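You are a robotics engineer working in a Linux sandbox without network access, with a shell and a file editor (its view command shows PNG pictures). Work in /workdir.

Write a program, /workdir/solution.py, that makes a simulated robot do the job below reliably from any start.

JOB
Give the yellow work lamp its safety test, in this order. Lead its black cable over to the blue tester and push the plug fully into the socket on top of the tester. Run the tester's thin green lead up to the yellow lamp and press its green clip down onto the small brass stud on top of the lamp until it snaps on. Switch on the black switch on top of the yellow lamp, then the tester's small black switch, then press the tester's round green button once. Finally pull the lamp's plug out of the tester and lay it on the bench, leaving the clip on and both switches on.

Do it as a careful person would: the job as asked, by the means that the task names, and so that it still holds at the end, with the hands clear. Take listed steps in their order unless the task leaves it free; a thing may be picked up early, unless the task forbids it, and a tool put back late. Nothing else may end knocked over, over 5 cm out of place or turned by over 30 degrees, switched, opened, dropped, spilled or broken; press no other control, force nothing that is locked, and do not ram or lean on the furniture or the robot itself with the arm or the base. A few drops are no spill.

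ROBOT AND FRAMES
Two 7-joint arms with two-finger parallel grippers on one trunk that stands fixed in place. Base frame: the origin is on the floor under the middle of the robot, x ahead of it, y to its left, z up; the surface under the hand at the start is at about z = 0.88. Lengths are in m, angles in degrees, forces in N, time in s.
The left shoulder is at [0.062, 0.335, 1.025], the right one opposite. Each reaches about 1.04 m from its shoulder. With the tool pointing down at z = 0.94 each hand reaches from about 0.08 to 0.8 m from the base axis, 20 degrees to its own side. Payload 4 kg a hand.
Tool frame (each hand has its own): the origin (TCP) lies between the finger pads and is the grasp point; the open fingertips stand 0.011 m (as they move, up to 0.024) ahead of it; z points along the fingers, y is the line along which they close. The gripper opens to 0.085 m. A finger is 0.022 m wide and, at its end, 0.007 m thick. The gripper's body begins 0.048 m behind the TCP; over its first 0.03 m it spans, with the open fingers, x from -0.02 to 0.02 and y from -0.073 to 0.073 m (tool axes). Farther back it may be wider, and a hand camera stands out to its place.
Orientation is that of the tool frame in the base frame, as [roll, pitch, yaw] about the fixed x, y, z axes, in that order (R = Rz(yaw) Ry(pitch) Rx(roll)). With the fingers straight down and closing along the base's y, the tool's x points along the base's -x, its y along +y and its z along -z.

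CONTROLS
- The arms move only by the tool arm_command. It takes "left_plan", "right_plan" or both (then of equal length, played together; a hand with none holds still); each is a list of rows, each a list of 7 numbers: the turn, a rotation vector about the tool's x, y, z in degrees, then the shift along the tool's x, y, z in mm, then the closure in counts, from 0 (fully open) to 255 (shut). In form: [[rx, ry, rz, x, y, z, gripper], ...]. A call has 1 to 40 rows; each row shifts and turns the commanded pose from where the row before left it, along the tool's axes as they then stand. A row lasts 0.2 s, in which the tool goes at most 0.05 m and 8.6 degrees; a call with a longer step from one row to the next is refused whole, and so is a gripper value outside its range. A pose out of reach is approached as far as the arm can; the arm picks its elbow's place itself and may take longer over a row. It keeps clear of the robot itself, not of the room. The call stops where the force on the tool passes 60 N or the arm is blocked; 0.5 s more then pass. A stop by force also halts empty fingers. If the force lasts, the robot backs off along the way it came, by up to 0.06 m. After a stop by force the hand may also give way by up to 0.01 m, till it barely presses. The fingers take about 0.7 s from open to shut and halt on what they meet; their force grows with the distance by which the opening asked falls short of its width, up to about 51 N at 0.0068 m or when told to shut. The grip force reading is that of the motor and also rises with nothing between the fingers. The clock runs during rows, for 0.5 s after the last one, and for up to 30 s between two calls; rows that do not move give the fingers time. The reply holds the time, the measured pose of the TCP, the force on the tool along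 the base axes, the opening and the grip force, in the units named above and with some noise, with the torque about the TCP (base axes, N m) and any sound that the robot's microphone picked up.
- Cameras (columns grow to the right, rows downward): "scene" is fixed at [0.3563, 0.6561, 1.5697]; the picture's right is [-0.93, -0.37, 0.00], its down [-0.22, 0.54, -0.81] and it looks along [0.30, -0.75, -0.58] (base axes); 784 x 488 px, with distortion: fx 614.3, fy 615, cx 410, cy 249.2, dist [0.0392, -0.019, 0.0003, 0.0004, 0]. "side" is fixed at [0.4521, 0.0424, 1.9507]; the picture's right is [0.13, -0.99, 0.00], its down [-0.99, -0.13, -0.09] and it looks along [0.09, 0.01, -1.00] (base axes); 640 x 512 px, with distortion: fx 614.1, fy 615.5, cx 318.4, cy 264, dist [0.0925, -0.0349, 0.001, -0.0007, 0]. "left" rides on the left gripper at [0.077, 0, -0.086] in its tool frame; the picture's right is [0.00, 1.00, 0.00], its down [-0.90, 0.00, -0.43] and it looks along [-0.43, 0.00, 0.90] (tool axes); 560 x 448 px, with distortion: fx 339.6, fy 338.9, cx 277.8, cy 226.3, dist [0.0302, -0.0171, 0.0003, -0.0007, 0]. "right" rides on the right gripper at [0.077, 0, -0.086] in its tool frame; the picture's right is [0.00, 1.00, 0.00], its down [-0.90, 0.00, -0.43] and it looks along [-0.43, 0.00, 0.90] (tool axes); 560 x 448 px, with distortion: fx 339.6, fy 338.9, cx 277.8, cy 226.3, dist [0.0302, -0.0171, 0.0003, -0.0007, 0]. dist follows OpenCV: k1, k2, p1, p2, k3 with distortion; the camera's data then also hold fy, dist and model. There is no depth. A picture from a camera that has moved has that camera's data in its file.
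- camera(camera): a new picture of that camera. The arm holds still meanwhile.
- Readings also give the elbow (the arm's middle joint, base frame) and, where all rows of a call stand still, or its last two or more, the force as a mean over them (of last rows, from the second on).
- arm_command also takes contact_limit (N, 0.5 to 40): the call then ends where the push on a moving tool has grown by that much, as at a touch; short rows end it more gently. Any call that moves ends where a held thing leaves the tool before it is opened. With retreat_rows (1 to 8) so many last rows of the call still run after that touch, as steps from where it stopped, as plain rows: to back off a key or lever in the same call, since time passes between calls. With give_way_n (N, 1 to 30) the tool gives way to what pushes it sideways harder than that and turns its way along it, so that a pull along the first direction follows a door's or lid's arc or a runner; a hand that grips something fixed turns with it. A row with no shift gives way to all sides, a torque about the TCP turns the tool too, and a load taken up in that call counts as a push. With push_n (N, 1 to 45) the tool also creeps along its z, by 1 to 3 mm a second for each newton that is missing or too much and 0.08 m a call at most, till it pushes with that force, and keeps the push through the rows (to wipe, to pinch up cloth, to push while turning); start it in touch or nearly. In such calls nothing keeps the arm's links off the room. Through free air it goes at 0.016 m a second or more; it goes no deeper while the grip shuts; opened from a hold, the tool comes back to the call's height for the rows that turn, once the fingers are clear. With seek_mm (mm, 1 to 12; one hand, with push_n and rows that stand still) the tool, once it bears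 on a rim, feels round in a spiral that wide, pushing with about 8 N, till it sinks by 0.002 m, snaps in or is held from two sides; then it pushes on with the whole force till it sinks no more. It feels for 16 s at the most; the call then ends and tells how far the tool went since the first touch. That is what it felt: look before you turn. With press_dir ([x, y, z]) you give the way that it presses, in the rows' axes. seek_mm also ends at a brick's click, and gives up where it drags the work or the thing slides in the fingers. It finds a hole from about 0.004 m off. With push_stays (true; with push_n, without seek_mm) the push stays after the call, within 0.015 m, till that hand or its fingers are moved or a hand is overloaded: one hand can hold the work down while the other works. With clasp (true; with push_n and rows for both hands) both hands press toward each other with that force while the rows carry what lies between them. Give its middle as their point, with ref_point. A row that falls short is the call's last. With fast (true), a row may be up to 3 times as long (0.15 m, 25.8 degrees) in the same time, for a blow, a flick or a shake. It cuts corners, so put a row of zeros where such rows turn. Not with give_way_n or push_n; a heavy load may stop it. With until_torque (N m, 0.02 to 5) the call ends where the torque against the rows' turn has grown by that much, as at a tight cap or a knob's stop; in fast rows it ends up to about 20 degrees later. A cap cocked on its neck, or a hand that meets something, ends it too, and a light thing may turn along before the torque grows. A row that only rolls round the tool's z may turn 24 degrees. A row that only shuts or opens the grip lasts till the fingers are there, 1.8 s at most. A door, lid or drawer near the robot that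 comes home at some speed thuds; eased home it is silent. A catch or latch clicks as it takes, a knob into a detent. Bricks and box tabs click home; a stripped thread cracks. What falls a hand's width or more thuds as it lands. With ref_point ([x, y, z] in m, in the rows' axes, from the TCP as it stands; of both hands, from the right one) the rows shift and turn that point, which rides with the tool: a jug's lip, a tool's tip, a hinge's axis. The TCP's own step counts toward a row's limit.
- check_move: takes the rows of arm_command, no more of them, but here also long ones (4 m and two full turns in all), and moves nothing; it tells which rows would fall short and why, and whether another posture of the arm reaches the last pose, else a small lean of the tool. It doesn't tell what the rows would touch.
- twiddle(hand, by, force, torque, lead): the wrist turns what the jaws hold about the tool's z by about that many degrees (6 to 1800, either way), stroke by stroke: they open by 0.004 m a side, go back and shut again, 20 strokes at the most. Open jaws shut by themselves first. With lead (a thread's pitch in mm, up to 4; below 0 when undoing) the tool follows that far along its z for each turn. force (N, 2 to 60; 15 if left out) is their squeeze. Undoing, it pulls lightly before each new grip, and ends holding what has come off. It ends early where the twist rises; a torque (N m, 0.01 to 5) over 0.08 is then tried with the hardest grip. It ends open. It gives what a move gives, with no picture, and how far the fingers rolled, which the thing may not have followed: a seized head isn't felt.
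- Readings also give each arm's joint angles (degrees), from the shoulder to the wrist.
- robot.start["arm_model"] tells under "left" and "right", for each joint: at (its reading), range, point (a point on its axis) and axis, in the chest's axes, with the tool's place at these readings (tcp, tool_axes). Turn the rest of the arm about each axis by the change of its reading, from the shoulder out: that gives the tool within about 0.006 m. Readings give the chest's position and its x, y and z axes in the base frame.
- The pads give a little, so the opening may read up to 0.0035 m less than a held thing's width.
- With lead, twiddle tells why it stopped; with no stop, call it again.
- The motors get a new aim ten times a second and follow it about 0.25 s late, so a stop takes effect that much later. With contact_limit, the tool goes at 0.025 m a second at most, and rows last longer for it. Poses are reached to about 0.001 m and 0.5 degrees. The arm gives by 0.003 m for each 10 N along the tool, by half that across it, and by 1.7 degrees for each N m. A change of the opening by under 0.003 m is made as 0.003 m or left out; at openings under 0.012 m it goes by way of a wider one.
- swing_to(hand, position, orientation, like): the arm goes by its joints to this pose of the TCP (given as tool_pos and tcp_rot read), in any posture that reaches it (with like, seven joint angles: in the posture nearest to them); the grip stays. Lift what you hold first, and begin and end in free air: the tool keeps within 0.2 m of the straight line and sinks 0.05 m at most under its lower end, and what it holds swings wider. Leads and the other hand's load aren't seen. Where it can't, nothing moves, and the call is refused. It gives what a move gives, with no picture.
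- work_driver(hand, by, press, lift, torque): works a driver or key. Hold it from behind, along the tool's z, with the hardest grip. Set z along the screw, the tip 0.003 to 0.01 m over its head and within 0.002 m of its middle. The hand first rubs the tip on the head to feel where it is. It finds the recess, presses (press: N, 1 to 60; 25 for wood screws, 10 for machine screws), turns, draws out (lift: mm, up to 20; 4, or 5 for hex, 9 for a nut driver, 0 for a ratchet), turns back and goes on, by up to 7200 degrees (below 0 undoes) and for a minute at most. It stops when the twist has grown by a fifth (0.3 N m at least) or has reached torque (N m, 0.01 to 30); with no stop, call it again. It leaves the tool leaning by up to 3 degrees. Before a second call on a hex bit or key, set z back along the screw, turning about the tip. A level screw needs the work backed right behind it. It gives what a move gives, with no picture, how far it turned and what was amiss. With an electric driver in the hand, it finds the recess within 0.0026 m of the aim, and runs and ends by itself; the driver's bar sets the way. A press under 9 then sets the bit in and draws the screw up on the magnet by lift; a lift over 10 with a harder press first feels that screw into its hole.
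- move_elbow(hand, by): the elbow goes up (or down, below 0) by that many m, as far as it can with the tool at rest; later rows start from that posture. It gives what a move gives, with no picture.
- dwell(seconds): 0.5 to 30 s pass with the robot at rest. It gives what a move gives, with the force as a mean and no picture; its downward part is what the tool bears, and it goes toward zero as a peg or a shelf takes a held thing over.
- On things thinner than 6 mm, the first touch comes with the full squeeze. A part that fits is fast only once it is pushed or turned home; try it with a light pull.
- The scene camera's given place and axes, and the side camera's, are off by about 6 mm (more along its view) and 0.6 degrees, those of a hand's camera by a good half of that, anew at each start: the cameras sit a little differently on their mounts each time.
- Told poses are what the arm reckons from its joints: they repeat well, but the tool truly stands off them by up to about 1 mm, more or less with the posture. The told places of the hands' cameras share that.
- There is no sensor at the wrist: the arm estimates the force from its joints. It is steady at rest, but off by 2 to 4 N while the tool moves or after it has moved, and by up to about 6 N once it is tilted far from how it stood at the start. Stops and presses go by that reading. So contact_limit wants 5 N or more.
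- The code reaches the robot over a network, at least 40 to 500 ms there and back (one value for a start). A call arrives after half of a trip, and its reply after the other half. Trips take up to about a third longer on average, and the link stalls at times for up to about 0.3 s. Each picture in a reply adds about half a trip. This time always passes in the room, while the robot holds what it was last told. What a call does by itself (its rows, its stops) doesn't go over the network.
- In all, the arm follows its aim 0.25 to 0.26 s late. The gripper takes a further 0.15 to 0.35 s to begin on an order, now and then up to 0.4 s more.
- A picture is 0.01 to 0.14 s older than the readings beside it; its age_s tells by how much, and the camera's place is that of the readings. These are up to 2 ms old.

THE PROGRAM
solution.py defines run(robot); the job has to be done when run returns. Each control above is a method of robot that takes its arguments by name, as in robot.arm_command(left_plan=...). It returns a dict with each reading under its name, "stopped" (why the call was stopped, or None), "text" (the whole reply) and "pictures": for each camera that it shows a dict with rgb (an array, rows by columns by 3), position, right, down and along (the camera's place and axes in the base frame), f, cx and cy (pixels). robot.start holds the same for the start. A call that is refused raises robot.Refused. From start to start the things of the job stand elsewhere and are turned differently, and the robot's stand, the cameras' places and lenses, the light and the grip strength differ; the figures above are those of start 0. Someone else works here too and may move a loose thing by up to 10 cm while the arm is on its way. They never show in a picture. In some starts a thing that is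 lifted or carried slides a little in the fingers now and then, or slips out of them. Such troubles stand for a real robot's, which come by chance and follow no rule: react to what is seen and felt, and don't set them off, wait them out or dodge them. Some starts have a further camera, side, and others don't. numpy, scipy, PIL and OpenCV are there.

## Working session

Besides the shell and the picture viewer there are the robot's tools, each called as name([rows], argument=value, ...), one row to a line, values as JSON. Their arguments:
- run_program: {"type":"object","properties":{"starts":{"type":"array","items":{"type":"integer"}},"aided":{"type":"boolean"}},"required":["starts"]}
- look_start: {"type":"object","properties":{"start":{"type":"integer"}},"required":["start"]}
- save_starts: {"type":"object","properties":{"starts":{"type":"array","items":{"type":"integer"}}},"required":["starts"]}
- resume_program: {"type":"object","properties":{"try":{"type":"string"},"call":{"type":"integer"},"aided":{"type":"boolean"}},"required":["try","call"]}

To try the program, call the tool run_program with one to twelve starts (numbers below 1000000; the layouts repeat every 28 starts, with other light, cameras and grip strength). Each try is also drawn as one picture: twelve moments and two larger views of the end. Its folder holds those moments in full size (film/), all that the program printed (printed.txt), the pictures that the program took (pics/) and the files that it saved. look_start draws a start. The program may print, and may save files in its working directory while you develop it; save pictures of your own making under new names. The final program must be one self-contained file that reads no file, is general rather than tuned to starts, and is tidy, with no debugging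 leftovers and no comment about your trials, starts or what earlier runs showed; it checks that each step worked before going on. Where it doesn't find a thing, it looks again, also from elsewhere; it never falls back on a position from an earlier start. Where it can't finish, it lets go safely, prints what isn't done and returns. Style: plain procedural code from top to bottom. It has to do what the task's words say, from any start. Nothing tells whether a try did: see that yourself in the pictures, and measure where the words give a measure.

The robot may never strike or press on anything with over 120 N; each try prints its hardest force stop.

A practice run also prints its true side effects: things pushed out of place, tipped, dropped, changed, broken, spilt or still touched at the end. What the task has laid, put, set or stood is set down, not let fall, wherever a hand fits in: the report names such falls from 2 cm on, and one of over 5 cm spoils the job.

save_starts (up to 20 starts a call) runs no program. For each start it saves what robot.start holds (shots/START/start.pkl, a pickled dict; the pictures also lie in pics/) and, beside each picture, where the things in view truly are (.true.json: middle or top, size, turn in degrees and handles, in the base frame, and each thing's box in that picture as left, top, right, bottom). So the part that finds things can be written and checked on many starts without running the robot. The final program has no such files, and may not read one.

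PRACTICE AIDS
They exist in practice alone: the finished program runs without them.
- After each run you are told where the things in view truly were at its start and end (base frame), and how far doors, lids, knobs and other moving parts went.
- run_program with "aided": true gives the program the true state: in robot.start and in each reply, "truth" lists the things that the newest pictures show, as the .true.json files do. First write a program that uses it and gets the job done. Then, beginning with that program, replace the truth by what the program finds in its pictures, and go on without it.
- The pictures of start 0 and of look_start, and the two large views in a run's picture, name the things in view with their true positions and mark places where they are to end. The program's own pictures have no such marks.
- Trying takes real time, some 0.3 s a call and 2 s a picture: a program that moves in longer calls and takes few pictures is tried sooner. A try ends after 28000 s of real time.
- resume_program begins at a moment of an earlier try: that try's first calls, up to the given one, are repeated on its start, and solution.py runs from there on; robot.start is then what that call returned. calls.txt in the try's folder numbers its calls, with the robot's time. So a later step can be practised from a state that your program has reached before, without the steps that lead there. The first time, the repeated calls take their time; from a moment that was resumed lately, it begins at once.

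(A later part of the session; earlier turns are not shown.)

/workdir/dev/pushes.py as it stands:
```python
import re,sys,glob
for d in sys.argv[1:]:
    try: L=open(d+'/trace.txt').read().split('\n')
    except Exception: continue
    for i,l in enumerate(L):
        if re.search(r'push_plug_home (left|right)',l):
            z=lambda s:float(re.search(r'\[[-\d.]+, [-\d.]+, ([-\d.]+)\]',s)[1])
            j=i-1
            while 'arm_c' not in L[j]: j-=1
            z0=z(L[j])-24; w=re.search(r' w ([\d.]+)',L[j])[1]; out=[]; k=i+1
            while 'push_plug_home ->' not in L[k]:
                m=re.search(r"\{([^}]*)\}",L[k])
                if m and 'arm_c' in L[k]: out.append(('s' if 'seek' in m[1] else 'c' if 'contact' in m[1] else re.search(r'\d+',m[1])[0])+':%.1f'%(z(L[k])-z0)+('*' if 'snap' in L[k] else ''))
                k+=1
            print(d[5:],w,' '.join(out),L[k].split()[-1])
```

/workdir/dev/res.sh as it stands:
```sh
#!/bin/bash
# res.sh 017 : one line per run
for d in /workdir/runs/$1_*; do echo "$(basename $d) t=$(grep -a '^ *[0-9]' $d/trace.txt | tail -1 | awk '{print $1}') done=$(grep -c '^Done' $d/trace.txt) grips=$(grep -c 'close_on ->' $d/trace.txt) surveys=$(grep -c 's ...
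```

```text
start 62: the program ran to its end; ended at 261 s after 133 calls; force stops 0; side effects: none; picture: runs/031_start62/film.png
truly, at the start (base frame, m): yellow task lamp plug middle [0.901, 0.158, 0.901], turned -162.0 degrees; test outlet on top of the appliance tester middle [0.65, -0.195, 0.958], turned 90.0 degrees; yellow task lamp middle [0.494, 0.356, 0.967], turned -163.0 degrees; yellow task lamp switch middle [0.493, 0.361, 1.06], turned to -0.0 degrees (shut 0.0, open 60.0); appliance tester power switch middle [0.615, -0.035, 0.95], turned to -0.0 degrees (shut 0.0, open 60.0); appliance tester test button middle [0.62, -0.09, 0.944], slid to -0.0 (shut 0.0, open 0.004); voltage pen switch middle [0.467, -0.333, 0.908], turned to -0.0 degrees (shut 0.0, open 60.0); voltage pen middle [0.457, -0.385, 0.891], turned 170.0 degrees; heat gun dial middle [0.555, -0.6, 1.095], turned to 0.0 degrees (shut 0.0, open 120.0); earth test lead middle [0.509, -0.034, 0.883]; electrician bench second drawer middle [0.576, -0.312, 0.762], slid to 0.0 (shut 0.0, open 0.34); white flex offcut middle [0.432, 0.025, 0.883]
truly, at the end (base frame, m): yellow task lamp plug middle [0.83, -0.084, 0.902], turned 140.0 degrees; test outlet on top of the appliance tester middle [0.65, -0.195, 0.958], turned 90.0 degrees; yellow task lamp middle [0.494, 0.356, 0.967], turned -163.0 degrees; yellow task lamp switch middle [0.495, 0.351, 1.06], turned to 60.0 degrees (shut 0.0, open 60.0); appliance tester power switch middle [0.625, -0.035, 0.95], turned to 60.0 degrees (shut 0.0, open 60.0); appliance tester test button middle [0.62, -0.09, 0.944], slid to -0.0 (shut 0.0, open 0.004); green earth clip middle [0.456, 0.344, 1.071], turned -30.0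 degrees; heat gun dial middle [0.555, -0.6, 1.095], turned to 0.0 degrees (shut 0.0, open 120.0); red task lamp switch middle [0.695, 0.43, 1.06], turned to -0.0 degrees (shut 0.0, open 60.0); voltage pen switch middle [0.467, -0.333, 0.908], turned to -0.0 degrees (shut 0.0, open 60.0); voltage pen middle [0.457, -0.385, 0.891], turned 170.0 degrees; red task lamp middle [0.7, 0.43, 0.967], turned -90.0 degrees; earth test lead middle [0.426, 0.153, 0.895]; ceiling rose middle [0.81, 0.41, 1.467], turned -89.0 degrees; ceiling rose middle [0.81, 0.31, 1.467], turned -89.0 degrees
truly, parts that move: yellow task lamp switch turns from 0 (shut) to 60 (open) degrees: -0 at the start, -0 to 60 on the way, 60 at the end; appliance tester power switch turns from 0 (shut) to 60 (open) degrees: -0 at the start, -0 to 60 on the way, 60 at the end; appliance tester test button slides from 0 (shut) to 4 (open) mm: -0 at the start, -0 to 3.5 on the way, -0 at the end; voltage pen switch turns from 0 (shut) to 60 (open) degrees: -0 at the start, -0 to -0 on the way, -0 at the end; heat gun dial turns from 0 (shut) to 120 (open) degrees: 0 at the start, 0 to 0 on the way, 0 at the end; electrician bench second drawer slides from 0 (shut) to 340 (open) mm: 0 at the start, 0 to 0 on the way, 0 at the end; red task lamp switch turns from 0 (shut) to 60 (open) degrees: -0 at the start, -0 to -0 on the way, -0 at the end; electrician bench first drawer slides from 0 (shut) to 340 (open) mm: 0 at the start, 0 to 0 on the way, 0 at the end
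Done: find the tester and the lamp
Done: plug the lamp into the tester
Done: snap the clip onto the stud
Done: switch the lamp on
Done: switch the tester on
Done: press the test button
Done: unplug the lamp and lay the plug on the bench
Done: see that the clip and both switches are still on

start 64: the program ran to its end; ended at 267 s after 134 calls; force stops 0; side effects: none; picture: runs/031_start64/film.png
truly, at the start (base frame, m): yellow task lamp plug middle [0.879, 0.124, 0.902], turned 178.0 degrees; test outlet on top of the appliance tester middle [0.65, -0.195, 0.958], turned 90.0 degrees; yellow task lamp middle [0.539, 0.28, 0.967], turned 72.0 degrees; yellow task lamp switch middle [0.544, 0.278, 1.06], turned to -0.0 degrees (shut 0.0, open 60.0); appliance tester power switch middle [0.615, -0.035, 0.95], turned to -0.0 degrees (shut 0.0, open 60.0); appliance tester test button middle [0.62, -0.09, 0.944], slid to -0.0 (shut 0.0, open 0.004); voltage pen switch middle [0.467, -0.333, 0.908], turned to -0.0 degrees (shut 0.0, open 60.0); voltage pen middle [0.457, -0.385, 0.891], turned 170.0 degrees; heat gun dial middle [0.555, -0.6, 1.095], turned to 0.0 degrees (shut 0.0, open 120.0); earth test lead middle [0.509, -0.034, 0.883]; electrician bench second drawer middle [0.576, -0.312, 0.762], slid to 0.0 (shut 0.0, open 0.34); white flex offcut middle [0.432, 0.025, 0.883]
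truly, at the end (base frame, m): yellow task lamp plug middle [0.85, -0.085, 0.902], turned 123.0 degrees; test outlet on top of the appliance tester middle [0.65, -0.195, 0.958], turned 90.0 degrees; yellow task lamp middle [0.548, 0.248, 0.967], turned 35.0 degrees; yellow task lamp switch middle [0.545, 0.252, 1.06], turned to 60.0 degrees (shut 0.0, open 60.0); appliance tester power switch middle [0.625, -0.035, 0.95], turned to 60.0 degrees (shut 0.0, open 60.0); appliance tester test button middle [0.62, -0.09, 0.944], slid to -0.0 (shut 0.0, open 0.004); green earth clip middle [0.581, 0.271, 1.071], turned -105.0 degrees; heat gun dial middle [0.555, -0.6, 1.095], turned to 0.0 degrees (shut 0.0, open 120.0); red task lamp switch middle [0.695, 0.43, 1.06], turned to -0.0 degrees (shut 0.0, open 60.0); voltage pen switch middle [0.467, -0.333, 0.908], turned to -0.0 degrees (shut 0.0, open 60.0); voltage pen middle [0.457, -0.385, 0.891], turned 170.0 degrees; red task lamp middle [0.7, 0.43, 0.967], turned -90.0 degrees; earth test lead middle [0.456, 0.128, 0.914]; box of cable clips middle [0.797, -0.442, 1.472], turned -92.0 degrees; ceiling rose middle [0.81, 0.31, 1.467], turned -89.0 degrees; ceiling rose middle [0.81, 0.41, 1.467], turned -89.0 degrees
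truly, parts that move: yellow task lamp switch turns from 0 (shut) to 60 (open) degrees: -0 at the start, -0 to 60 on the way, 60 at the end; appliance tester power switch turns from 0 (shut) to 60 (open) degrees: -0 at the start, -0 to 60 on the way, 60 at the end; appliance tester test button slides from 0 (shut) to 4 (open) mm: -0 at the start, -0 to 2.4 on the way, -0 at the end; voltage pen switch turns from 0 (shut) to 60 (open) degrees: -0 at the start, -0 to -0 on the way, -0 at the end; heat gun dial turns from 0 (shut) to 120 (open) degrees: 0 at the start, 0 to 0 on the way, 0 at the end; electrician bench second drawer slides from 0 (shut) to 340 (open) mm: 0 at the start, 0 to 0 on the way, 0 at the end; red task lamp switch turns from 0 (shut) to 60 (open) degrees: -0 at the start, -0 to -0 on the way, -0 at the end; electrician bench first drawer slides from 0 (shut) to 340 (open) mm: 0 at the start, 0 to 0 on the way, 0 at the end
Done: find the tester and the lamp
Done: plug the lamp into the tester
Done: snap the clip onto the stud
Done: switch the lamp on
Done: switch the tester on
Done: press the test button
Done: unplug the lamp and lay the plug on the bench
Done: see that the clip and both switches are still on

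start 65: the program ran to its end; ended at 250 s after 133 calls; force stops 0; side effects: none; picture: runs/031_start65/film.png
truly, at the start (base frame, m): yellow task lamp plug middle [0.708, 0.065, 0.9], turned 81.0 degrees; test outlet on top of the appliance tester middle [0.65, -0.195, 0.958], turned 90.0 degrees; yellow task lamp middle [0.503, 0.35, 0.967], turned 1.0 degrees; yellow task lamp switch middle [0.503, 0.345, 1.06], turned to -0.0 degrees (shut 0.0, open 60.0); appliance tester power switch middle [0.615, -0.035, 0.95], turned to -0.0 degrees (shut 0.0, open 60.0); appliance tester test button middle [0.62, -0.09, 0.944], slid to -0.0 (shut 0.0, open 0.004); voltage pen switch middle [0.467, -0.333, 0.908], turned to -0.0 degrees (shut 0.0, open 60.0); voltage pen middle [0.457, -0.385, 0.891], turned 170.0 degrees; earth test lead middle [0.509, -0.034, 0.883]; electrician bench second drawer middle [0.576, -0.312, 0.762], slid to 0.0 (shut 0.0, open 0.34); white flex offcut middle [0.432, 0.025, 0.883]
truly, at the end (base frame, m): yellow task lamp plug middle [0.855, -0.08, 0.9], turned 120.0 degrees; test outlet on top of the appliance tester middle [0.65, -0.195, 0.958], turned 90.0 degrees; yellow task lamp middle [0.512, 0.317, 0.967], turned -23.0 degrees; yellow task lamp switch middle [0.514, 0.322, 1.06], turned to 60.0 degrees (shut 0.0, open 60.0); appliance tester power switch middle [0.625, -0.035, 0.95], turned to 60.0 degrees (shut 0.0, open 60.0); appliance tester test button middle [0.62, -0.09, 0.944], slid to -0.0 (shut 0.0, open 0.004); green earth clip middle [0.549, 0.301, 1.071], turned -27.0 degrees; heat gun dial middle [0.555, -0.6, 1.095], turned to 0.0 degrees (shut 0.0, open 120.0); red task lamp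 switch middle [0.695, 0.43, 1.06], turned to -0.0 degrees (shut 0.0, open 60.0); voltage pen switch middle [0.467, -0.333, 0.908], turned to -0.0 degrees (shut 0.0, open 60.0); voltage pen middle [0.457, -0.385, 0.891], turned 170.0 degrees; red task lamp middle [0.7, 0.43, 0.967], turned -90.0 degrees; earth test lead middle [0.453, 0.144, 0.907]; ceiling rose middle [0.81, 0.31, 1.467], turned -89.0 degrees; cross screwdriver middle [0.803, -0.25, 1.465], turned -92.0 degrees
truly, parts that move: yellow task lamp switch turns from 0 (shut) to 60 (open) degrees: -0 at the start, -0 to 60 on the way, 60 at the end; appliance tester power switch turns from 0 (shut) to 60 (open) degrees: -0 at the start, -0 to 60 on the way, 60 at the end; appliance tester test button slides from 0 (shut) to 4 (open) mm: -0 at the start, -0 to 3.2 on the way, -0 at the end; voltage pen switch turns from 0 (shut) to 60 (open) degrees: -0 at the start, -0 to -0 on the way, -0 at the end; electrician bench second drawer slides from 0 (shut) to 340 (open) mm: 0 at the start, 0 to 0 on the way, 0 at the end; red task lamp switch turns from 0 (shut) to 60 (open) degrees: -0 at the start, -0 to -0 on the way, -0 at the end; electrician bench first drawer slides from 0 (shut) to 340 (open) mm: 0 at the start, 0 to 0 on the way, 0 at the end; heat gun dial turns from 0 (shut) to 120 (open) degrees: 0 at the start, 0 to 0 on the way, 0 at the end
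Done: find the tester and the lamp
Done: plug the lamp into the tester
Done: snap the clip onto the stud
Done: switch the lamp on
Done: switch the tester on
Done: press the test button
Done: unplug the lamp and lay the plug on the bench
Done: see that the clip and both switches are still on

start 66: the program ran to its end; ended at 264 s after 128 calls; force stops 0; side effects: none; picture: runs/031_start66/film.png
truly, at the start (base frame, m): yellow task lamp plug middle [0.792, -0.186, 0.9], turned -58.0 degrees; test outlet on top of the appliance tester middle [0.6, -0.245, 0.958], turned 90.0 degrees; yellow task lamp middle [0.555, 0.208, 0.967], turned 13.0 degrees; yellow task lamp switch middle [0.556, 0.203, 1.06], turned to -0.0 degrees (shut 0.0, open 60.0); appliance tester power switch middle [0.565, -0.085, 0.95], turned to -0.0 degrees (shut 0.0, open 60.0); appliance tester test button middle [0.57, -0.14, 0.944], slid to -0.0 (shut 0.0, open 0.004); voltage pen switch middle [0.417, -0.383, 0.908], turned to -0.0 degrees (shut 0.0, open 60.0); voltage pen middle [0.407, -0.435, 0.891], turned 170.0 degrees; heat gun dial middle [0.505, -0.65, 1.095], turned to 0.0 degrees (shut 0.0, open 120.0); earth test lead middle [0.459, -0.084, 0.883]; white flex offcut middle [0.382, -0.025, 0.883]; electrician bench second drawer middle [0.526, -0.362, 0.762], slid to 0.0 (shut 0.0, open 0.34); green earth clip middle [0.52, 0.07, 0.897], turned -90.0 degrees; red task lamp switch middle [0.645, 0.38, 1.06], turned to -0.0 degrees (shut 0.0, open 60.0)
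truly, at the end (base frame, m): yellow task lamp plug middle [0.796, -0.184, 0.903], turned 123.0 degrees; test outlet on top of the appliance tester middle [0.6, -0.245, 0.958], turned 90.0 degrees; yellow task lamp middle [0.555, 0.208, 0.967], turned 13.0 degrees; yellow task lamp switch middle [0.554, 0.212, 1.06], turned to 60.0 degrees (shut 0.0, open 60.0); appliance tester power switch middle [0.575, -0.085, 0.95], turned to 60.0 degrees (shut 0.0, open 60.0); appliance tester test button middle [0.57, -0.14, 0.944], slid to -0.0 (shut 0.0, open 0.004); green earth clip middle [0.594, 0.217, 1.071], turned -11.0 degrees; red task lamp switch middle [0.645, 0.38, 1.06], turned to -0.0 degrees (shut 0.0, open 60.0); heat gun dial middle [0.505, -0.65, 1.095], turned to 0.0 degrees (shut 0.0, open 120.0); voltage pen switch middle [0.417, -0.383, 0.908], turned to -0.0 degrees (shut 0.0, open 60.0); red task lamp middle [0.65, 0.38, 0.967], turned -90.0 degrees; voltage pen middle [0.407, -0.435, 0.891], turned 170.0 degrees; ceiling rose middle [0.76, 0.36, 1.467], turned -89.0 degrees; ceiling rose middle [0.76, 0.26, 1.467], turned -89.0 degrees; ceiling rose middle [0.76, 0.16, 1.467], turned -88.0 degrees
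truly, parts that move: yellow task lamp switch turns from 0 (shut) to 60 (open) degrees: -0 at the start, -0 to 60 on the way, 60 at the end; appliance tester power switch turns from 0 (shut) to 60 (open) degrees: -0 at the start, -0 to 60 on the way, 60 at the end; appliance tester test button slides from 0 (shut) to 4 (open) mm: -0 at the start, -0 to 3.4 on the way, -0 at the end; voltage pen switch turns from 0 (shut) to 60 (open) degrees: -0 at the start, -0 to -0 on the way, -0 at the end; heat gun dial turns from 0 (shut) to 120 (open) degrees: 0 at the start, 0 to 0 on the way, 0 at the end; electrician bench second drawer slides from 0 (shut) to 340 (open) mm: 0 at the start, 0 to 0 on the way, 0 at the end; red task lamp switch turns from 0 (shut) to 60 (open) degrees: -0 at the start, -0 to -0 on the way, -0 at the end; electrician bench first drawer slides from 0 (shut) to 340 (open) mm: 0 at the start, 0 to 0 on the way, 0 at the end
Done: find the tester and the lamp
Done: plug the lamp into the tester
Done: snap the clip onto the stud
Done: switch the lamp on
Done: switch the tester on
Done: press the test button
Done: unplug the lamp and lay the plug on the bench
Done: see that the clip and both switches are still on

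start 68: the program ran to its end; ended at 256 s after 128 calls; force stops 0; side effects: none; picture: runs/031_start68/film.png
truly, at the start (base frame, m): yellow task lamp plug middle [0.788, 0.187, 0.902], turned 7.0 degrees; test outlet on top of the appliance tester middle [0.55, -0.145, 0.958], turned 90.0 degrees; yellow task lamp middle [0.628, 0.284, 0.967], turned 110.0 degrees; yellow task lamp switch middle [0.632, 0.286, 1.06], turned to -0.0 degrees (shut 0.0, open 60.0); appliance tester power switch middle [0.515, 0.015, 0.95], turned to -0.0 degrees (shut 0.0, open 60.0); appliance tester test button middle [0.52, -0.04, 0.944], slid to -0.0 (shut 0.0, open 0.004); voltage pen switch middle [0.367, -0.283, 0.908], turned to -0.0 degrees (shut 0.0, open 60.0); heat gun dial middle [0.455, -0.55, 1.095], turned to 0.0 degrees (shut 0.0, open 120.0); voltage pen middle [0.357, -0.335, 0.891], turned 170.0 degrees; heat gun lead middle [0.712, -0.478, 1.041]; electrician bench second drawer middle [0.476, -0.262, 0.762], slid to 0.0 (shut 0.0, open 0.34); green earth clip middle [0.47, 0.17, 0.897], turned -90.0 degrees; white flex offcut middle [0.332, 0.075, 0.883]; earth test lead middle [0.409, 0.016, 0.883]; ceiling rose middle [0.71, 0.26, 1.467], turned -88.0 degrees; hank of earth sleeving middle [0.717, 0.125, 1.461], turned -90.0 degrees
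truly, at the end (base frame, m): yellow task lamp plug middle [0.741, -0.035, 0.902], turned 171.0 degrees; test outlet on top of the appliance tester middle [0.55, -0.145, 0.958], turned 90.0 degrees; yellow task lamp middle [0.627, 0.285, 0.967], turned 111.0 degrees; yellow task lamp switch middle [0.622, 0.283, 1.06], turned to 60.0 degrees (shut 0.0, open 60.0); appliance tester power switch middle [0.525, 0.015, 0.95], turned to 60.0 degrees (shut 0.0, open 60.0); appliance tester test button middle [0.52, -0.04, 0.944], slid to -0.0 (shut 0.0, open 0.004); heat gun dial middle [0.455, -0.55, 1.095], turned to 0.0 degrees (shut 0.0, open 120.0); green earth clip middle [0.613, 0.322, 1.071], turned -52.0 degrees; red task lamp switch middle [0.595, 0.48, 1.06], turned to -0.0 degrees (shut 0.0, open 60.0); box of cable clips middle [0.697, -0.392, 1.472], turned -92.0 degrees; ceiling rose middle [0.71, 0.26, 1.467], turned -88.0 degrees; red task lamp middle [0.6, 0.48, 0.967], turned -90.0 degrees; voltage pen switch middle [0.367, -0.283, 0.908], turned to -0.0 degrees (shut 0.0, open 60.0); cross screwdriver middle [0.703, -0.2, 1.465], turned -92.0 degrees; voltage pen middle [0.357, -0.335, 0.891], turned 170.0 degrees; heat gun lead middle [0.712, -0.478, 1.041]
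truly, parts that move: yellow task lamp switch turns from 0 (shut) to 60 (open) degrees: -0 at the start, -0 to 60 on the way, 60 at the end; appliance tester power switch turns from 0 (shut) to 60 (open) degrees: -0 at the start, -0 to 60 on the way, 60 at the end; appliance tester test button slides from 0 (shut) to 4 (open) mm: -0 at the start, -0 to 2.9 on the way, -0 at the end; voltage pen switch turns from 0 (shut) to 60 (open) degrees: -0 at the start, -0 to -0 on the way, -0 at the end; heat gun dial turns from 0 (shut) to 120 (open) degrees: 0 at the start, 0 to 0 on the way, 0 at the end; electrician bench second drawer slides from 0 (shut) to 340 (open) mm: 0 at the start, 0 to 0 on the way, 0 at the end; red task lamp switch turns from 0 (shut) to 60 (open) degrees: -0 at the start, -0 to -0 on the way, -0 at the end; electrician bench first drawer slides from 0 (shut) to 340 (open) mm: 0 at the start, 0 to 0 on the way, 0 at the end
Done: find the tester and the lamp
Done: plug the lamp into the tester
Done: snap the clip onto the stud
Done: switch the lamp on
Done: switch the tester on
Done: press the test button
Done: unplug the lamp and lay the plug on the bench
Done: see that the clip and both switches are still on

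start 69: the program ran to its end; ended at 265 s after 132 calls; force stops 0; side effects: none; picture: runs/031_start69/film.png
truly, at the start (base frame, m): yellow task lamp plug middle [0.706, -0.009, 0.901], turned 52.0 degrees; test outlet on top of the appliance tester middle [0.55, -0.195, 0.958], turned 90.0 degrees; yellow task lamp middle [0.61, 0.126, 0.967], turned 88.0 degrees; yellow task lamp switch middle [0.615, 0.126, 1.06], turned to -0.0 degrees (shut 0.0, open 60.0); appliance tester power switch middle [0.515, -0.035, 0.95], turned to -0.0 degrees (shut 0.0, open 60.0); appliance tester test button middle [0.52, -0.09, 0.944], slid to -0.0 (shut 0.0, open 0.004); voltage pen switch middle [0.367, -0.333, 0.908], turned to -0.0 degrees (shut 0.0, open 60.0); voltage pen middle [0.357, -0.385, 0.891], turned 170.0 degrees; heat gun dial middle [0.455, -0.6, 1.095], turned to 0.0 degrees (shut 0.0, open 120.0); electrician bench second drawer middle [0.476, -0.312, 0.762], slid to 0.0 (shut 0.0, open 0.34); earth test lead middle [0.409, -0.034, 0.883]; heat gun lead middle [0.712, -0.528, 1.041]; green earth clip middle [0.47, 0.12, 0.897], turned -90.0 degrees; ceiling rose middle [0.71, 0.21, 1.467], turned -88.0 degrees; white flex offcut middle [0.332, 0.025, 0.883]; red task lamp switch middle [0.595, 0.43, 1.06], turned to -0.0 degrees (shut 0.0, open 60.0)
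truly, at the end (base frame, m): yellow task lamp plug middle [0.706, -0.083, 0.901], turned 78.0 degrees; test outlet on top of the appliance tester middle [0.55, -0.195, 0.958], turned 90.0 degrees; yellow task lamp middle [0.61, 0.125, 0.967], turned 88.0 degrees; yellow task lamp switch middle [0.605, 0.125, 1.06], turned to 60.0 degrees (shut 0.0, open 60.0); appliance tester power switch middle [0.525, -0.035, 0.95], turned to 60.0 degrees (shut 0.0, open 60.0); appliance tester test button middle [0.52, -0.09, 0.944], slid to -0.0 (shut 0.0, open 0.004); red task lamp switch middle [0.595, 0.43, 1.06], turned to -0.0 degrees (shut 0.0, open 60.0); heat gun dial middle [0.455, -0.6, 1.095], turned to 0.0 degrees (shut 0.0, open 120.0); green earth clip middle [0.611, 0.165, 1.071], turned -73.0 degrees; ceiling rose middle [0.71, 0.41, 1.467], turned -89.0 degrees; ceiling rose middle [0.71, 0.31, 1.467], turned -89.0 degrees; red task lamp middle [0.6, 0.43, 0.967], turned -90.0 degrees; cross screwdriver middle [0.703, -0.25, 1.465], turned -92.0 degrees; voltage pen switch middle [0.367, -0.333, 0.908], turned to -0.0 degrees (shut 0.0, open 60.0); ceiling rose middle [0.71, 0.21, 1.467], turned -88.0 degrees; voltage pen middle [0.357, -0.385, 0.891], turned 170.0 degrees
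truly, parts that move: yellow task lamp switch turns from 0 (shut) to 60 (open) degrees: -0 at the start, -0 to 60 on the way, 60 at the end; appliance tester power switch turns from 0 (shut) to 60 (open) degrees: -0 at the start, -0 to 60 on the way, 60 at the end; appliance tester test button slides from 0 (shut) to 4 (open) mm: -0 at the start, -0 to 3.1 on the way, -0 at the end; voltage pen switch turns from 0 (shut) to 60 (open) degrees: -0 at the start, -0 to -0 on the way, -0 at the end; heat gun dial turns from 0 (shut) to 120 (open) degrees: 0 at the start, 0 to 0 on the way, 0 at the end; electrician bench second drawer slides from 0 (shut) to 340 (open) mm: 0 at the start, 0 to 0 on the way, 0 at the end; red task lamp switch turns from 0 (shut) to 60 (open) degrees: -0 at the start, -0 to -0 on the way, -0 at the end; electrician bench first drawer slides from 0 (shut) to 340 (open) mm: 0 at the start, 0 to 0 on the way, 0 at the end
Done: find the tester and the lamp
Done: plug the lamp into the tester
Done: snap the clip onto the stud
Done: switch the lamp on
Done: switch the tester on
Done: press the test button
Done: unplug the lamp and lay the plug on the bench
Done: see that the clip and both switches are still on

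start 70: the program ran to its end; ended at 278 s after 119 calls; force stops 0; side effects: none; picture: runs/031_start70/film.png
truly, at the start (base frame, m): yellow task lamp plug middle [0.794, -0.053, 0.902], turned 81.0 degrees; test outlet on top of the appliance tester middle [0.65, -0.245, 0.958], turned 90.0 degrees; yellow task lamp middle [0.696, 0.152, 0.967], turned 108.0 degrees; yellow task lamp switch middle [0.701, 0.154, 1.06], turned to -0.0 degrees (shut 0.0, open 60.0); appliance tester power switch middle [0.615, -0.085, 0.95], turned to -0.0 degrees (shut 0.0, open 60.0); appliance tester test button middle [0.62, -0.14, 0.944], slid to -0.0 (shut 0.0, open 0.004); voltage pen switch middle [0.467, -0.383, 0.908], turned to -0.0 degrees (shut 0.0, open 60.0); voltage pen middle [0.457, -0.435, 0.891], turned 170.0 degrees; red task lamp switch middle [0.695, 0.38, 1.06], turned to -0.0 degrees (shut 0.0, open 60.0); heat gun dial middle [0.555, -0.65, 1.095], turned to 0.0 degrees (shut 0.0, open 120.0); red task lamp middle [0.7, 0.38, 0.967], turned -90.0 degrees; earth test lead middle [0.509, -0.084, 0.883]; white flex offcut middle [0.432, -0.025, 0.883]; green earth clip middle [0.57, 0.07, 0.897], turned -90.0 degrees; electrician bench second drawer middle [0.576, -0.362, 0.762], slid to 0.0 (shut 0.0, open 0.34)
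truly, at the end (base frame, m): yellow task lamp plug middle [0.65, -0.245, 0.979], turned 90.0 degrees; test outlet on top of the appliance tester middle [0.65, -0.245, 0.958], turned 90.0 degrees; yellow task lamp middle [0.696, 0.152, 0.967], turned 108.0 degrees; yellow task lamp switch middle [0.701, 0.154, 1.06], turned to -0.0 degrees (shut 0.0, open 60.0); appliance tester power switch middle [0.615, -0.085, 0.95], turned to -0.0 degrees (shut 0.0, open 60.0); appliance tester test button middle [0.62, -0.14, 0.944], slid to -0.0 (shut 0.0, open 0.004); red task lamp switch middle [0.695, 0.38, 1.06], turned to -0.0 degrees (shut 0.0, open 60.0); heat gun dial middle [0.555, -0.65, 1.095], turned to 0.0 degrees (shut 0.0, open 120.0); voltage pen switch middle [0.467, -0.383, 0.908], turned to -0.0 degrees (shut 0.0, open 60.0); voltage pen middle [0.457, -0.435, 0.891], turned 170.0 degrees; red task lamp middle [0.7, 0.38, 0.967], turned -90.0 degrees; ceiling rose middle [0.81, 0.36, 1.467], turned -89.0 degrees; ceiling rose middle [0.81, 0.26, 1.467], turned -89.0 degrees
truly, parts that move: yellow task lamp switch turns from 0 (shut) to 60 (open) degrees: -0 at the start, -0 to -0 on the way, -0 at the end; appliance tester power switch turns from 0 (shut) to 60 (open) degrees: -0 at the start, -0 to -0 on the way, -0 at the end; appliance tester test button slides from 0 (shut) to 4 (open) mm: -0 at the start, -0 to -0 on the way, -0 at the end; voltage pen switch turns from 0 (shut) to 60 (open) degrees: -0 at the start, -0 to -0 on the way, -0 at the end; red task lamp switch turns from 0 (shut) to 60 (open) degrees: -0 at the start, -0 to -0 on the way, -0 at the end; heat gun dial turns from 0 (shut) to 120 (open) degrees: 0 at the start, 0 to 0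 on the way, 0 at the end; electrician bench second drawer slides from 0 (shut) to 340 (open) mm: 0 at the start, 0 to 0 on the way, 0 at the end; electrician bench first drawer slides from 0 (shut) to 340 (open) mm: 0 at the start, 0 to 0 on the way, 0 at the end
Done: find the tester and the lamp
Done: plug the lamp into the tester
Not done: snap the clip onto the stud
Not done: switch the lamp on
Not done: switch the tester on
Not done: press the test button
Not done: unplug the lamp and lay the plug on the bench
Not done: see that the clip and both switches are still on

start 73: the program ran to its end; ended at 267 s after 135 calls; force stops 0; side effects: none; picture: runs/031_start73/film.png
truly, at the start (base frame, m): yellow task lamp plug middle [0.797, 0.086, 0.902], turned 80.0 degrees; test outlet on top of the appliance tester middle [0.55, -0.195, 0.958], turned 90.0 degrees; yellow task lamp middle [0.553, 0.233, 0.967], turned -173.0 degrees; yellow task lamp switch middle [0.552, 0.238, 1.06], turned to -0.0 degrees (shut 0.0, open 60.0); appliance tester power switch middle [0.515, -0.035, 0.95], turned to -0.0 degrees (shut 0.0, open 60.0); appliance tester test button middle [0.52, -0.09, 0.944], slid to -0.0 (shut 0.0, open 0.004); voltage pen switch middle [0.367, -0.333, 0.908], turned to -0.0 degrees (shut 0.0, open 60.0); voltage pen middle [0.357, -0.385, 0.891], turned 170.0 degrees; electrician bench second drawer middle [0.476, -0.312, 0.762], slid to 0.0 (shut 0.0, open 0.34); earth test lead middle [0.409, -0.034, 0.883]; heat gun lead middle [0.712, -0.528, 1.041]; red task lamp switch middle [0.595, 0.43, 1.06], turned to -0.0 degrees (shut 0.0, open 60.0); green earth clip middle [0.47, 0.12, 0.897], turned -90.0 degrees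; white flex offcut middle [0.332, 0.025, 0.883]; ceiling rose middle [0.71, 0.21, 1.467], turned -88.0 degrees
truly, at the end (base frame, m): yellow task lamp plug middle [0.708, -0.071, 0.902], turned 68.0 degrees; test outlet on top of the appliance tester middle [0.55, -0.195, 0.958], turned 90.0 degrees; yellow task lamp middle [0.554, 0.234, 0.967], turned -173.0 degrees; yellow task lamp switch middle [0.554, 0.229, 1.06], turned to 60.0 degrees (shut 0.0, open 60.0); appliance tester power switch middle [0.525, -0.035, 0.95], turned to 60.0 degrees (shut 0.0, open 60.0); appliance tester test button middle [0.52, -0.09, 0.944], slid to -0.0 (shut 0.0, open 0.004); green earth clip middle [0.514, 0.228, 1.071], turned -31.0 degrees; red task lamp switch middle [0.595, 0.43, 1.06], turned to -0.0 degrees (shut 0.0, open 60.0); heat gun dial middle [0.455, -0.6, 1.095], turned to 0.0 degrees (shut 0.0, open 120.0); ceiling rose middle [0.71, 0.41, 1.467], turned -89.0 degrees; ceiling rose middle [0.71, 0.31, 1.467], turned -89.0 degrees; box of cable clips middle [0.697, -0.442, 1.472], turned -92.0 degrees; red task lamp middle [0.6, 0.43, 0.967], turned -90.0 degrees; cross screwdriver middle [0.703, -0.25, 1.465], turned -92.0 degrees; voltage pen switch middle [0.367, -0.333, 0.908], turned to -0.0 degrees (shut 0.0, open 60.0); ceiling rose middle [0.71, 0.21, 1.467], turned -88.0 degrees
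truly, parts that move: yellow task lamp switch turns from 0 (shut) to 60 (open) degrees: -0 at the start, -0 to 60 on the way, 60 at the end; appliance tester power switch turns from 0 (shut) to 60 (open) degrees: -0 at the start, -0 to 60 on the way, 60 at the end; appliance tester test button slides from 0 (shut) to 4 (open) mm: -0 at the start, -0 to 3.6 on the way, -0 at the end; voltage pen switch turns from 0 (shut) to 60 (open) degrees: -0 at the start, -0 to -0 on the way, -0 at the end; electrician bench second drawer slides from 0 (shut) to 340 (open) mm: 0 at the start, 0 to 0 on the way, 0 at the end; red task lamp switch turns from 0 (shut) to 60 (open) degrees: -0 at the start, -0 to -0 on the way, -0 at the end; electrician bench first drawer slides from 0 (shut) to 340 (open) mm: 0 at the start, 0 to 0 on the way, 0 at the end; heat gun dial turns from 0 (shut) to 120 (open) degrees: 0 at the start, 0 to 0 on the way, 0 at the end
Done: find the tester and the lamp
Done: plug the lamp into the tester
Done: snap the clip onto the stud
Done: switch the lamp on
Done: switch the tester on
Done: press the test button
Done: unplug the lamp and lay the plug on the bench
Done: see that the clip and both switches are still on

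start 74: the program ran to its end; ended at 352 s after 151 calls; force stops 0; side effects: none; picture: runs/031_start74/film.png
truly, at the start (base frame, m): yellow task lamp plug middle [0.904, -0.046, 0.902], turned 156.0 degrees; test outlet on top of the appliance tester middle [0.65, -0.195, 0.958], turned 90.0 degrees; yellow task lamp middle [0.55, 0.278, 0.967], turned 0.0 degrees; yellow task lamp switch middle [0.55, 0.273, 1.06], turned to -0.0 degrees (shut 0.0, open 60.0); appliance tester power switch middle [0.615, -0.035, 0.95], turned to -0.0 degrees (shut 0.0, open 60.0); appliance tester test button middle [0.62, -0.09, 0.944], slid to -0.0 (shut 0.0, open 0.004); voltage pen switch middle [0.467, -0.333, 0.908], turned to -0.0 degrees (shut 0.0, open 60.0); voltage pen middle [0.457, -0.385, 0.891], turned 170.0 degrees; earth test lead middle [0.509, -0.034, 0.883]; electrician bench second drawer middle [0.576, -0.312, 0.762], slid to 0.0 (shut 0.0, open 0.34); white flex offcut middle [0.432, 0.025, 0.883]
truly, at the end (base frame, m): yellow task lamp plug middle [0.852, -0.088, 0.903], turned 119.0 degrees; test outlet on top of the appliance tester middle [0.65, -0.195, 0.958], turned 90.0 degrees; yellow task lamp middle [0.55, 0.277, 0.967], turned -1.0 degrees; yellow task lamp switch middle [0.55, 0.282, 1.06], turned to 60.0 degrees (shut 0.0, open 60.0); appliance tester power switch middle [0.625, -0.035, 0.95], turned to 60.0 degrees (shut 0.0, open 60.0); appliance tester test button middle [0.62, -0.09, 0.944], slid to -0.0 (shut 0.0, open 0.004); green earth clip middle [0.59, 0.276, 1.071], turned -31.0 degrees; heat gun dial middle [0.555, -0.6, 1.095], turned to 0.0 degrees (shut 0.0, open 120.0); red task lamp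 switch middle [0.695, 0.43, 1.06], turned to -0.0 degrees (shut 0.0, open 60.0); voltage pen switch middle [0.467, -0.333, 0.908], turned to -0.0 degrees (shut 0.0, open 60.0); voltage pen middle [0.457, -0.385, 0.891], turned 170.0 degrees; red task lamp middle [0.7, 0.43, 0.967], turned -90.0 degrees; earth test lead middle [0.464, 0.136, 0.91]; ceiling rose middle [0.81, 0.41, 1.467], turned -89.0 degrees; box of cable clips middle [0.797, -0.442, 1.472], turned -92.0 degrees; ceiling rose middle [0.81, 0.31, 1.467], turned -89.0 degrees
truly, parts that move: yellow task lamp switch turns from 0 (shut) to 60 (open) degrees: -0 at the start, -0 to 60 on the way, 60 at the end; appliance tester power switch turns from 0 (shut) to 60 (open) degrees: -0 at the start, -0 to 60 on the way, 60 at the end; appliance tester test button slides from 0 (shut) to 4 (open) mm: -0 at the start, -0 to 2.7 on the way, -0 at the end; voltage pen switch turns from 0 (shut) to 60 (open) degrees: -0 at the start, -0 to -0 on the way, -0 at the end; electrician bench second drawer slides from 0 (shut) to 340 (open) mm: 0 at the start, 0 to 0 on the way, 0 at the end; red task lamp switch turns from 0 (shut) to 60 (open) degrees: -0 at the start, -0 to -0 on the way, -0 at the end; electrician bench first drawer slides from 0 (shut) to 340 (open) mm: 0 at the start, 0 to 0 on the way, 0 at the end; heat gun dial turns from 0 (shut) to 120 (open) degrees: 0 at the start, 0 to 0 on the way, 0 at the end
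Done: find the tester and the lamp
Done: plug the lamp into the tester
Done: snap the clip onto the stud
Done: switch the lamp on
Done: switch the tester on
Done: press the test button
Done: unplug the lamp and lay the plug on the bench
Done: see that the clip and both switches are still on
```

```bash
cd /workdir; dev/res.sh 031; python3 dev/pushes.py runs/031*; cat runs/031_start70/printed.txt; wc -l runs/031_start70/trace.txt
```

```text
031_start59 t=279.3 done=8 grips=3 surveys=1 levers=2 stops=0 
031_start61 t=270.1 done=8 grips=3 surveys=1 levers=2 stops=0 
031_start62 t=261.3 done=8 grips=3 surveys=1 levers=2 stops=1 
031_start64 t=267.4 done=8 grips=3 surveys=1 levers=2 stops=1 
031_start65 t=249.5 done=8 grips=3 surveys=1 levers=2 stops=1 
031_start66 t=263.6 done=8 grips=3 surveys=1 levers=2 stops=0 
031_start68 t=255.9 done=8 grips=3 surveys=1 levers=2 stops=0 
031_start69 t=265.1 done=8 grips=3 surveys=1 levers=2 stops=1 
031_start70 t=277.4 done=2 grips=2 surveys=2 levers=0 stops=0 
031_start73 t=266.8 done=8 grips=3 surveys=1 levers=2 stops=1 
031_start74 t=351.4 done=8 grips=4 surveys=1 levers=2 stops=1 
031_start91 t=330.6 done=8 grips=3 surveys=1 levers=2 stops=0 
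031_start59 0.0359 c:12.1 25:4.2 45:-1.0* 2:-1.0 True
031_start61 0.036 c:11.5 25:4.1 45:-0.9* 2:-0.7 True
031_start62 0.0405 c:12.0 25:3.9 45:-1.0* 2:-1.0 True
031_start64 0.0401 c:11.9 25:4.1 45:-1.6* 2:-1.6 True
031_start65 0.036 c:11.6 25:3.8 45:-1.1* 2:-1.1 True
031_start66 0.036 c:5.3 25:-1.2* 2:-1.1 True
031_start68 0.036 c:9.6 25:2.2 45:-2.2* 2:-2.0 True
031_start69 0.0361 c:11.4 25:3.5 45:-1.5* 2:-1.4 True
031_start70 0.036 c:11.2 25:2.5 45:-1.9* 2:-1.9 True
031_start73 0.0364 c:9.6 25:2.5 45:-2.4* 2:-2.4 True
031_start74 0.04 c:13.8 s:5.5 25:5.0 45:-3.0 2:-2.9 True
031_start91 0.036 c:11.4 25:3.7 45:-1.2* 2:-1.1 True
Done: find the tester and the lamp
Done: plug the lamp into the tester
Not done: snap the clip onto the stud
Not done: switch the lamp on
Not done: switch the tester on
Not done: press the test button
Not done: unplug the lamp and lay the plug on the bench
Not done: see that the clip and both switches are still on
295 runs/031_start70/trace.txt
```

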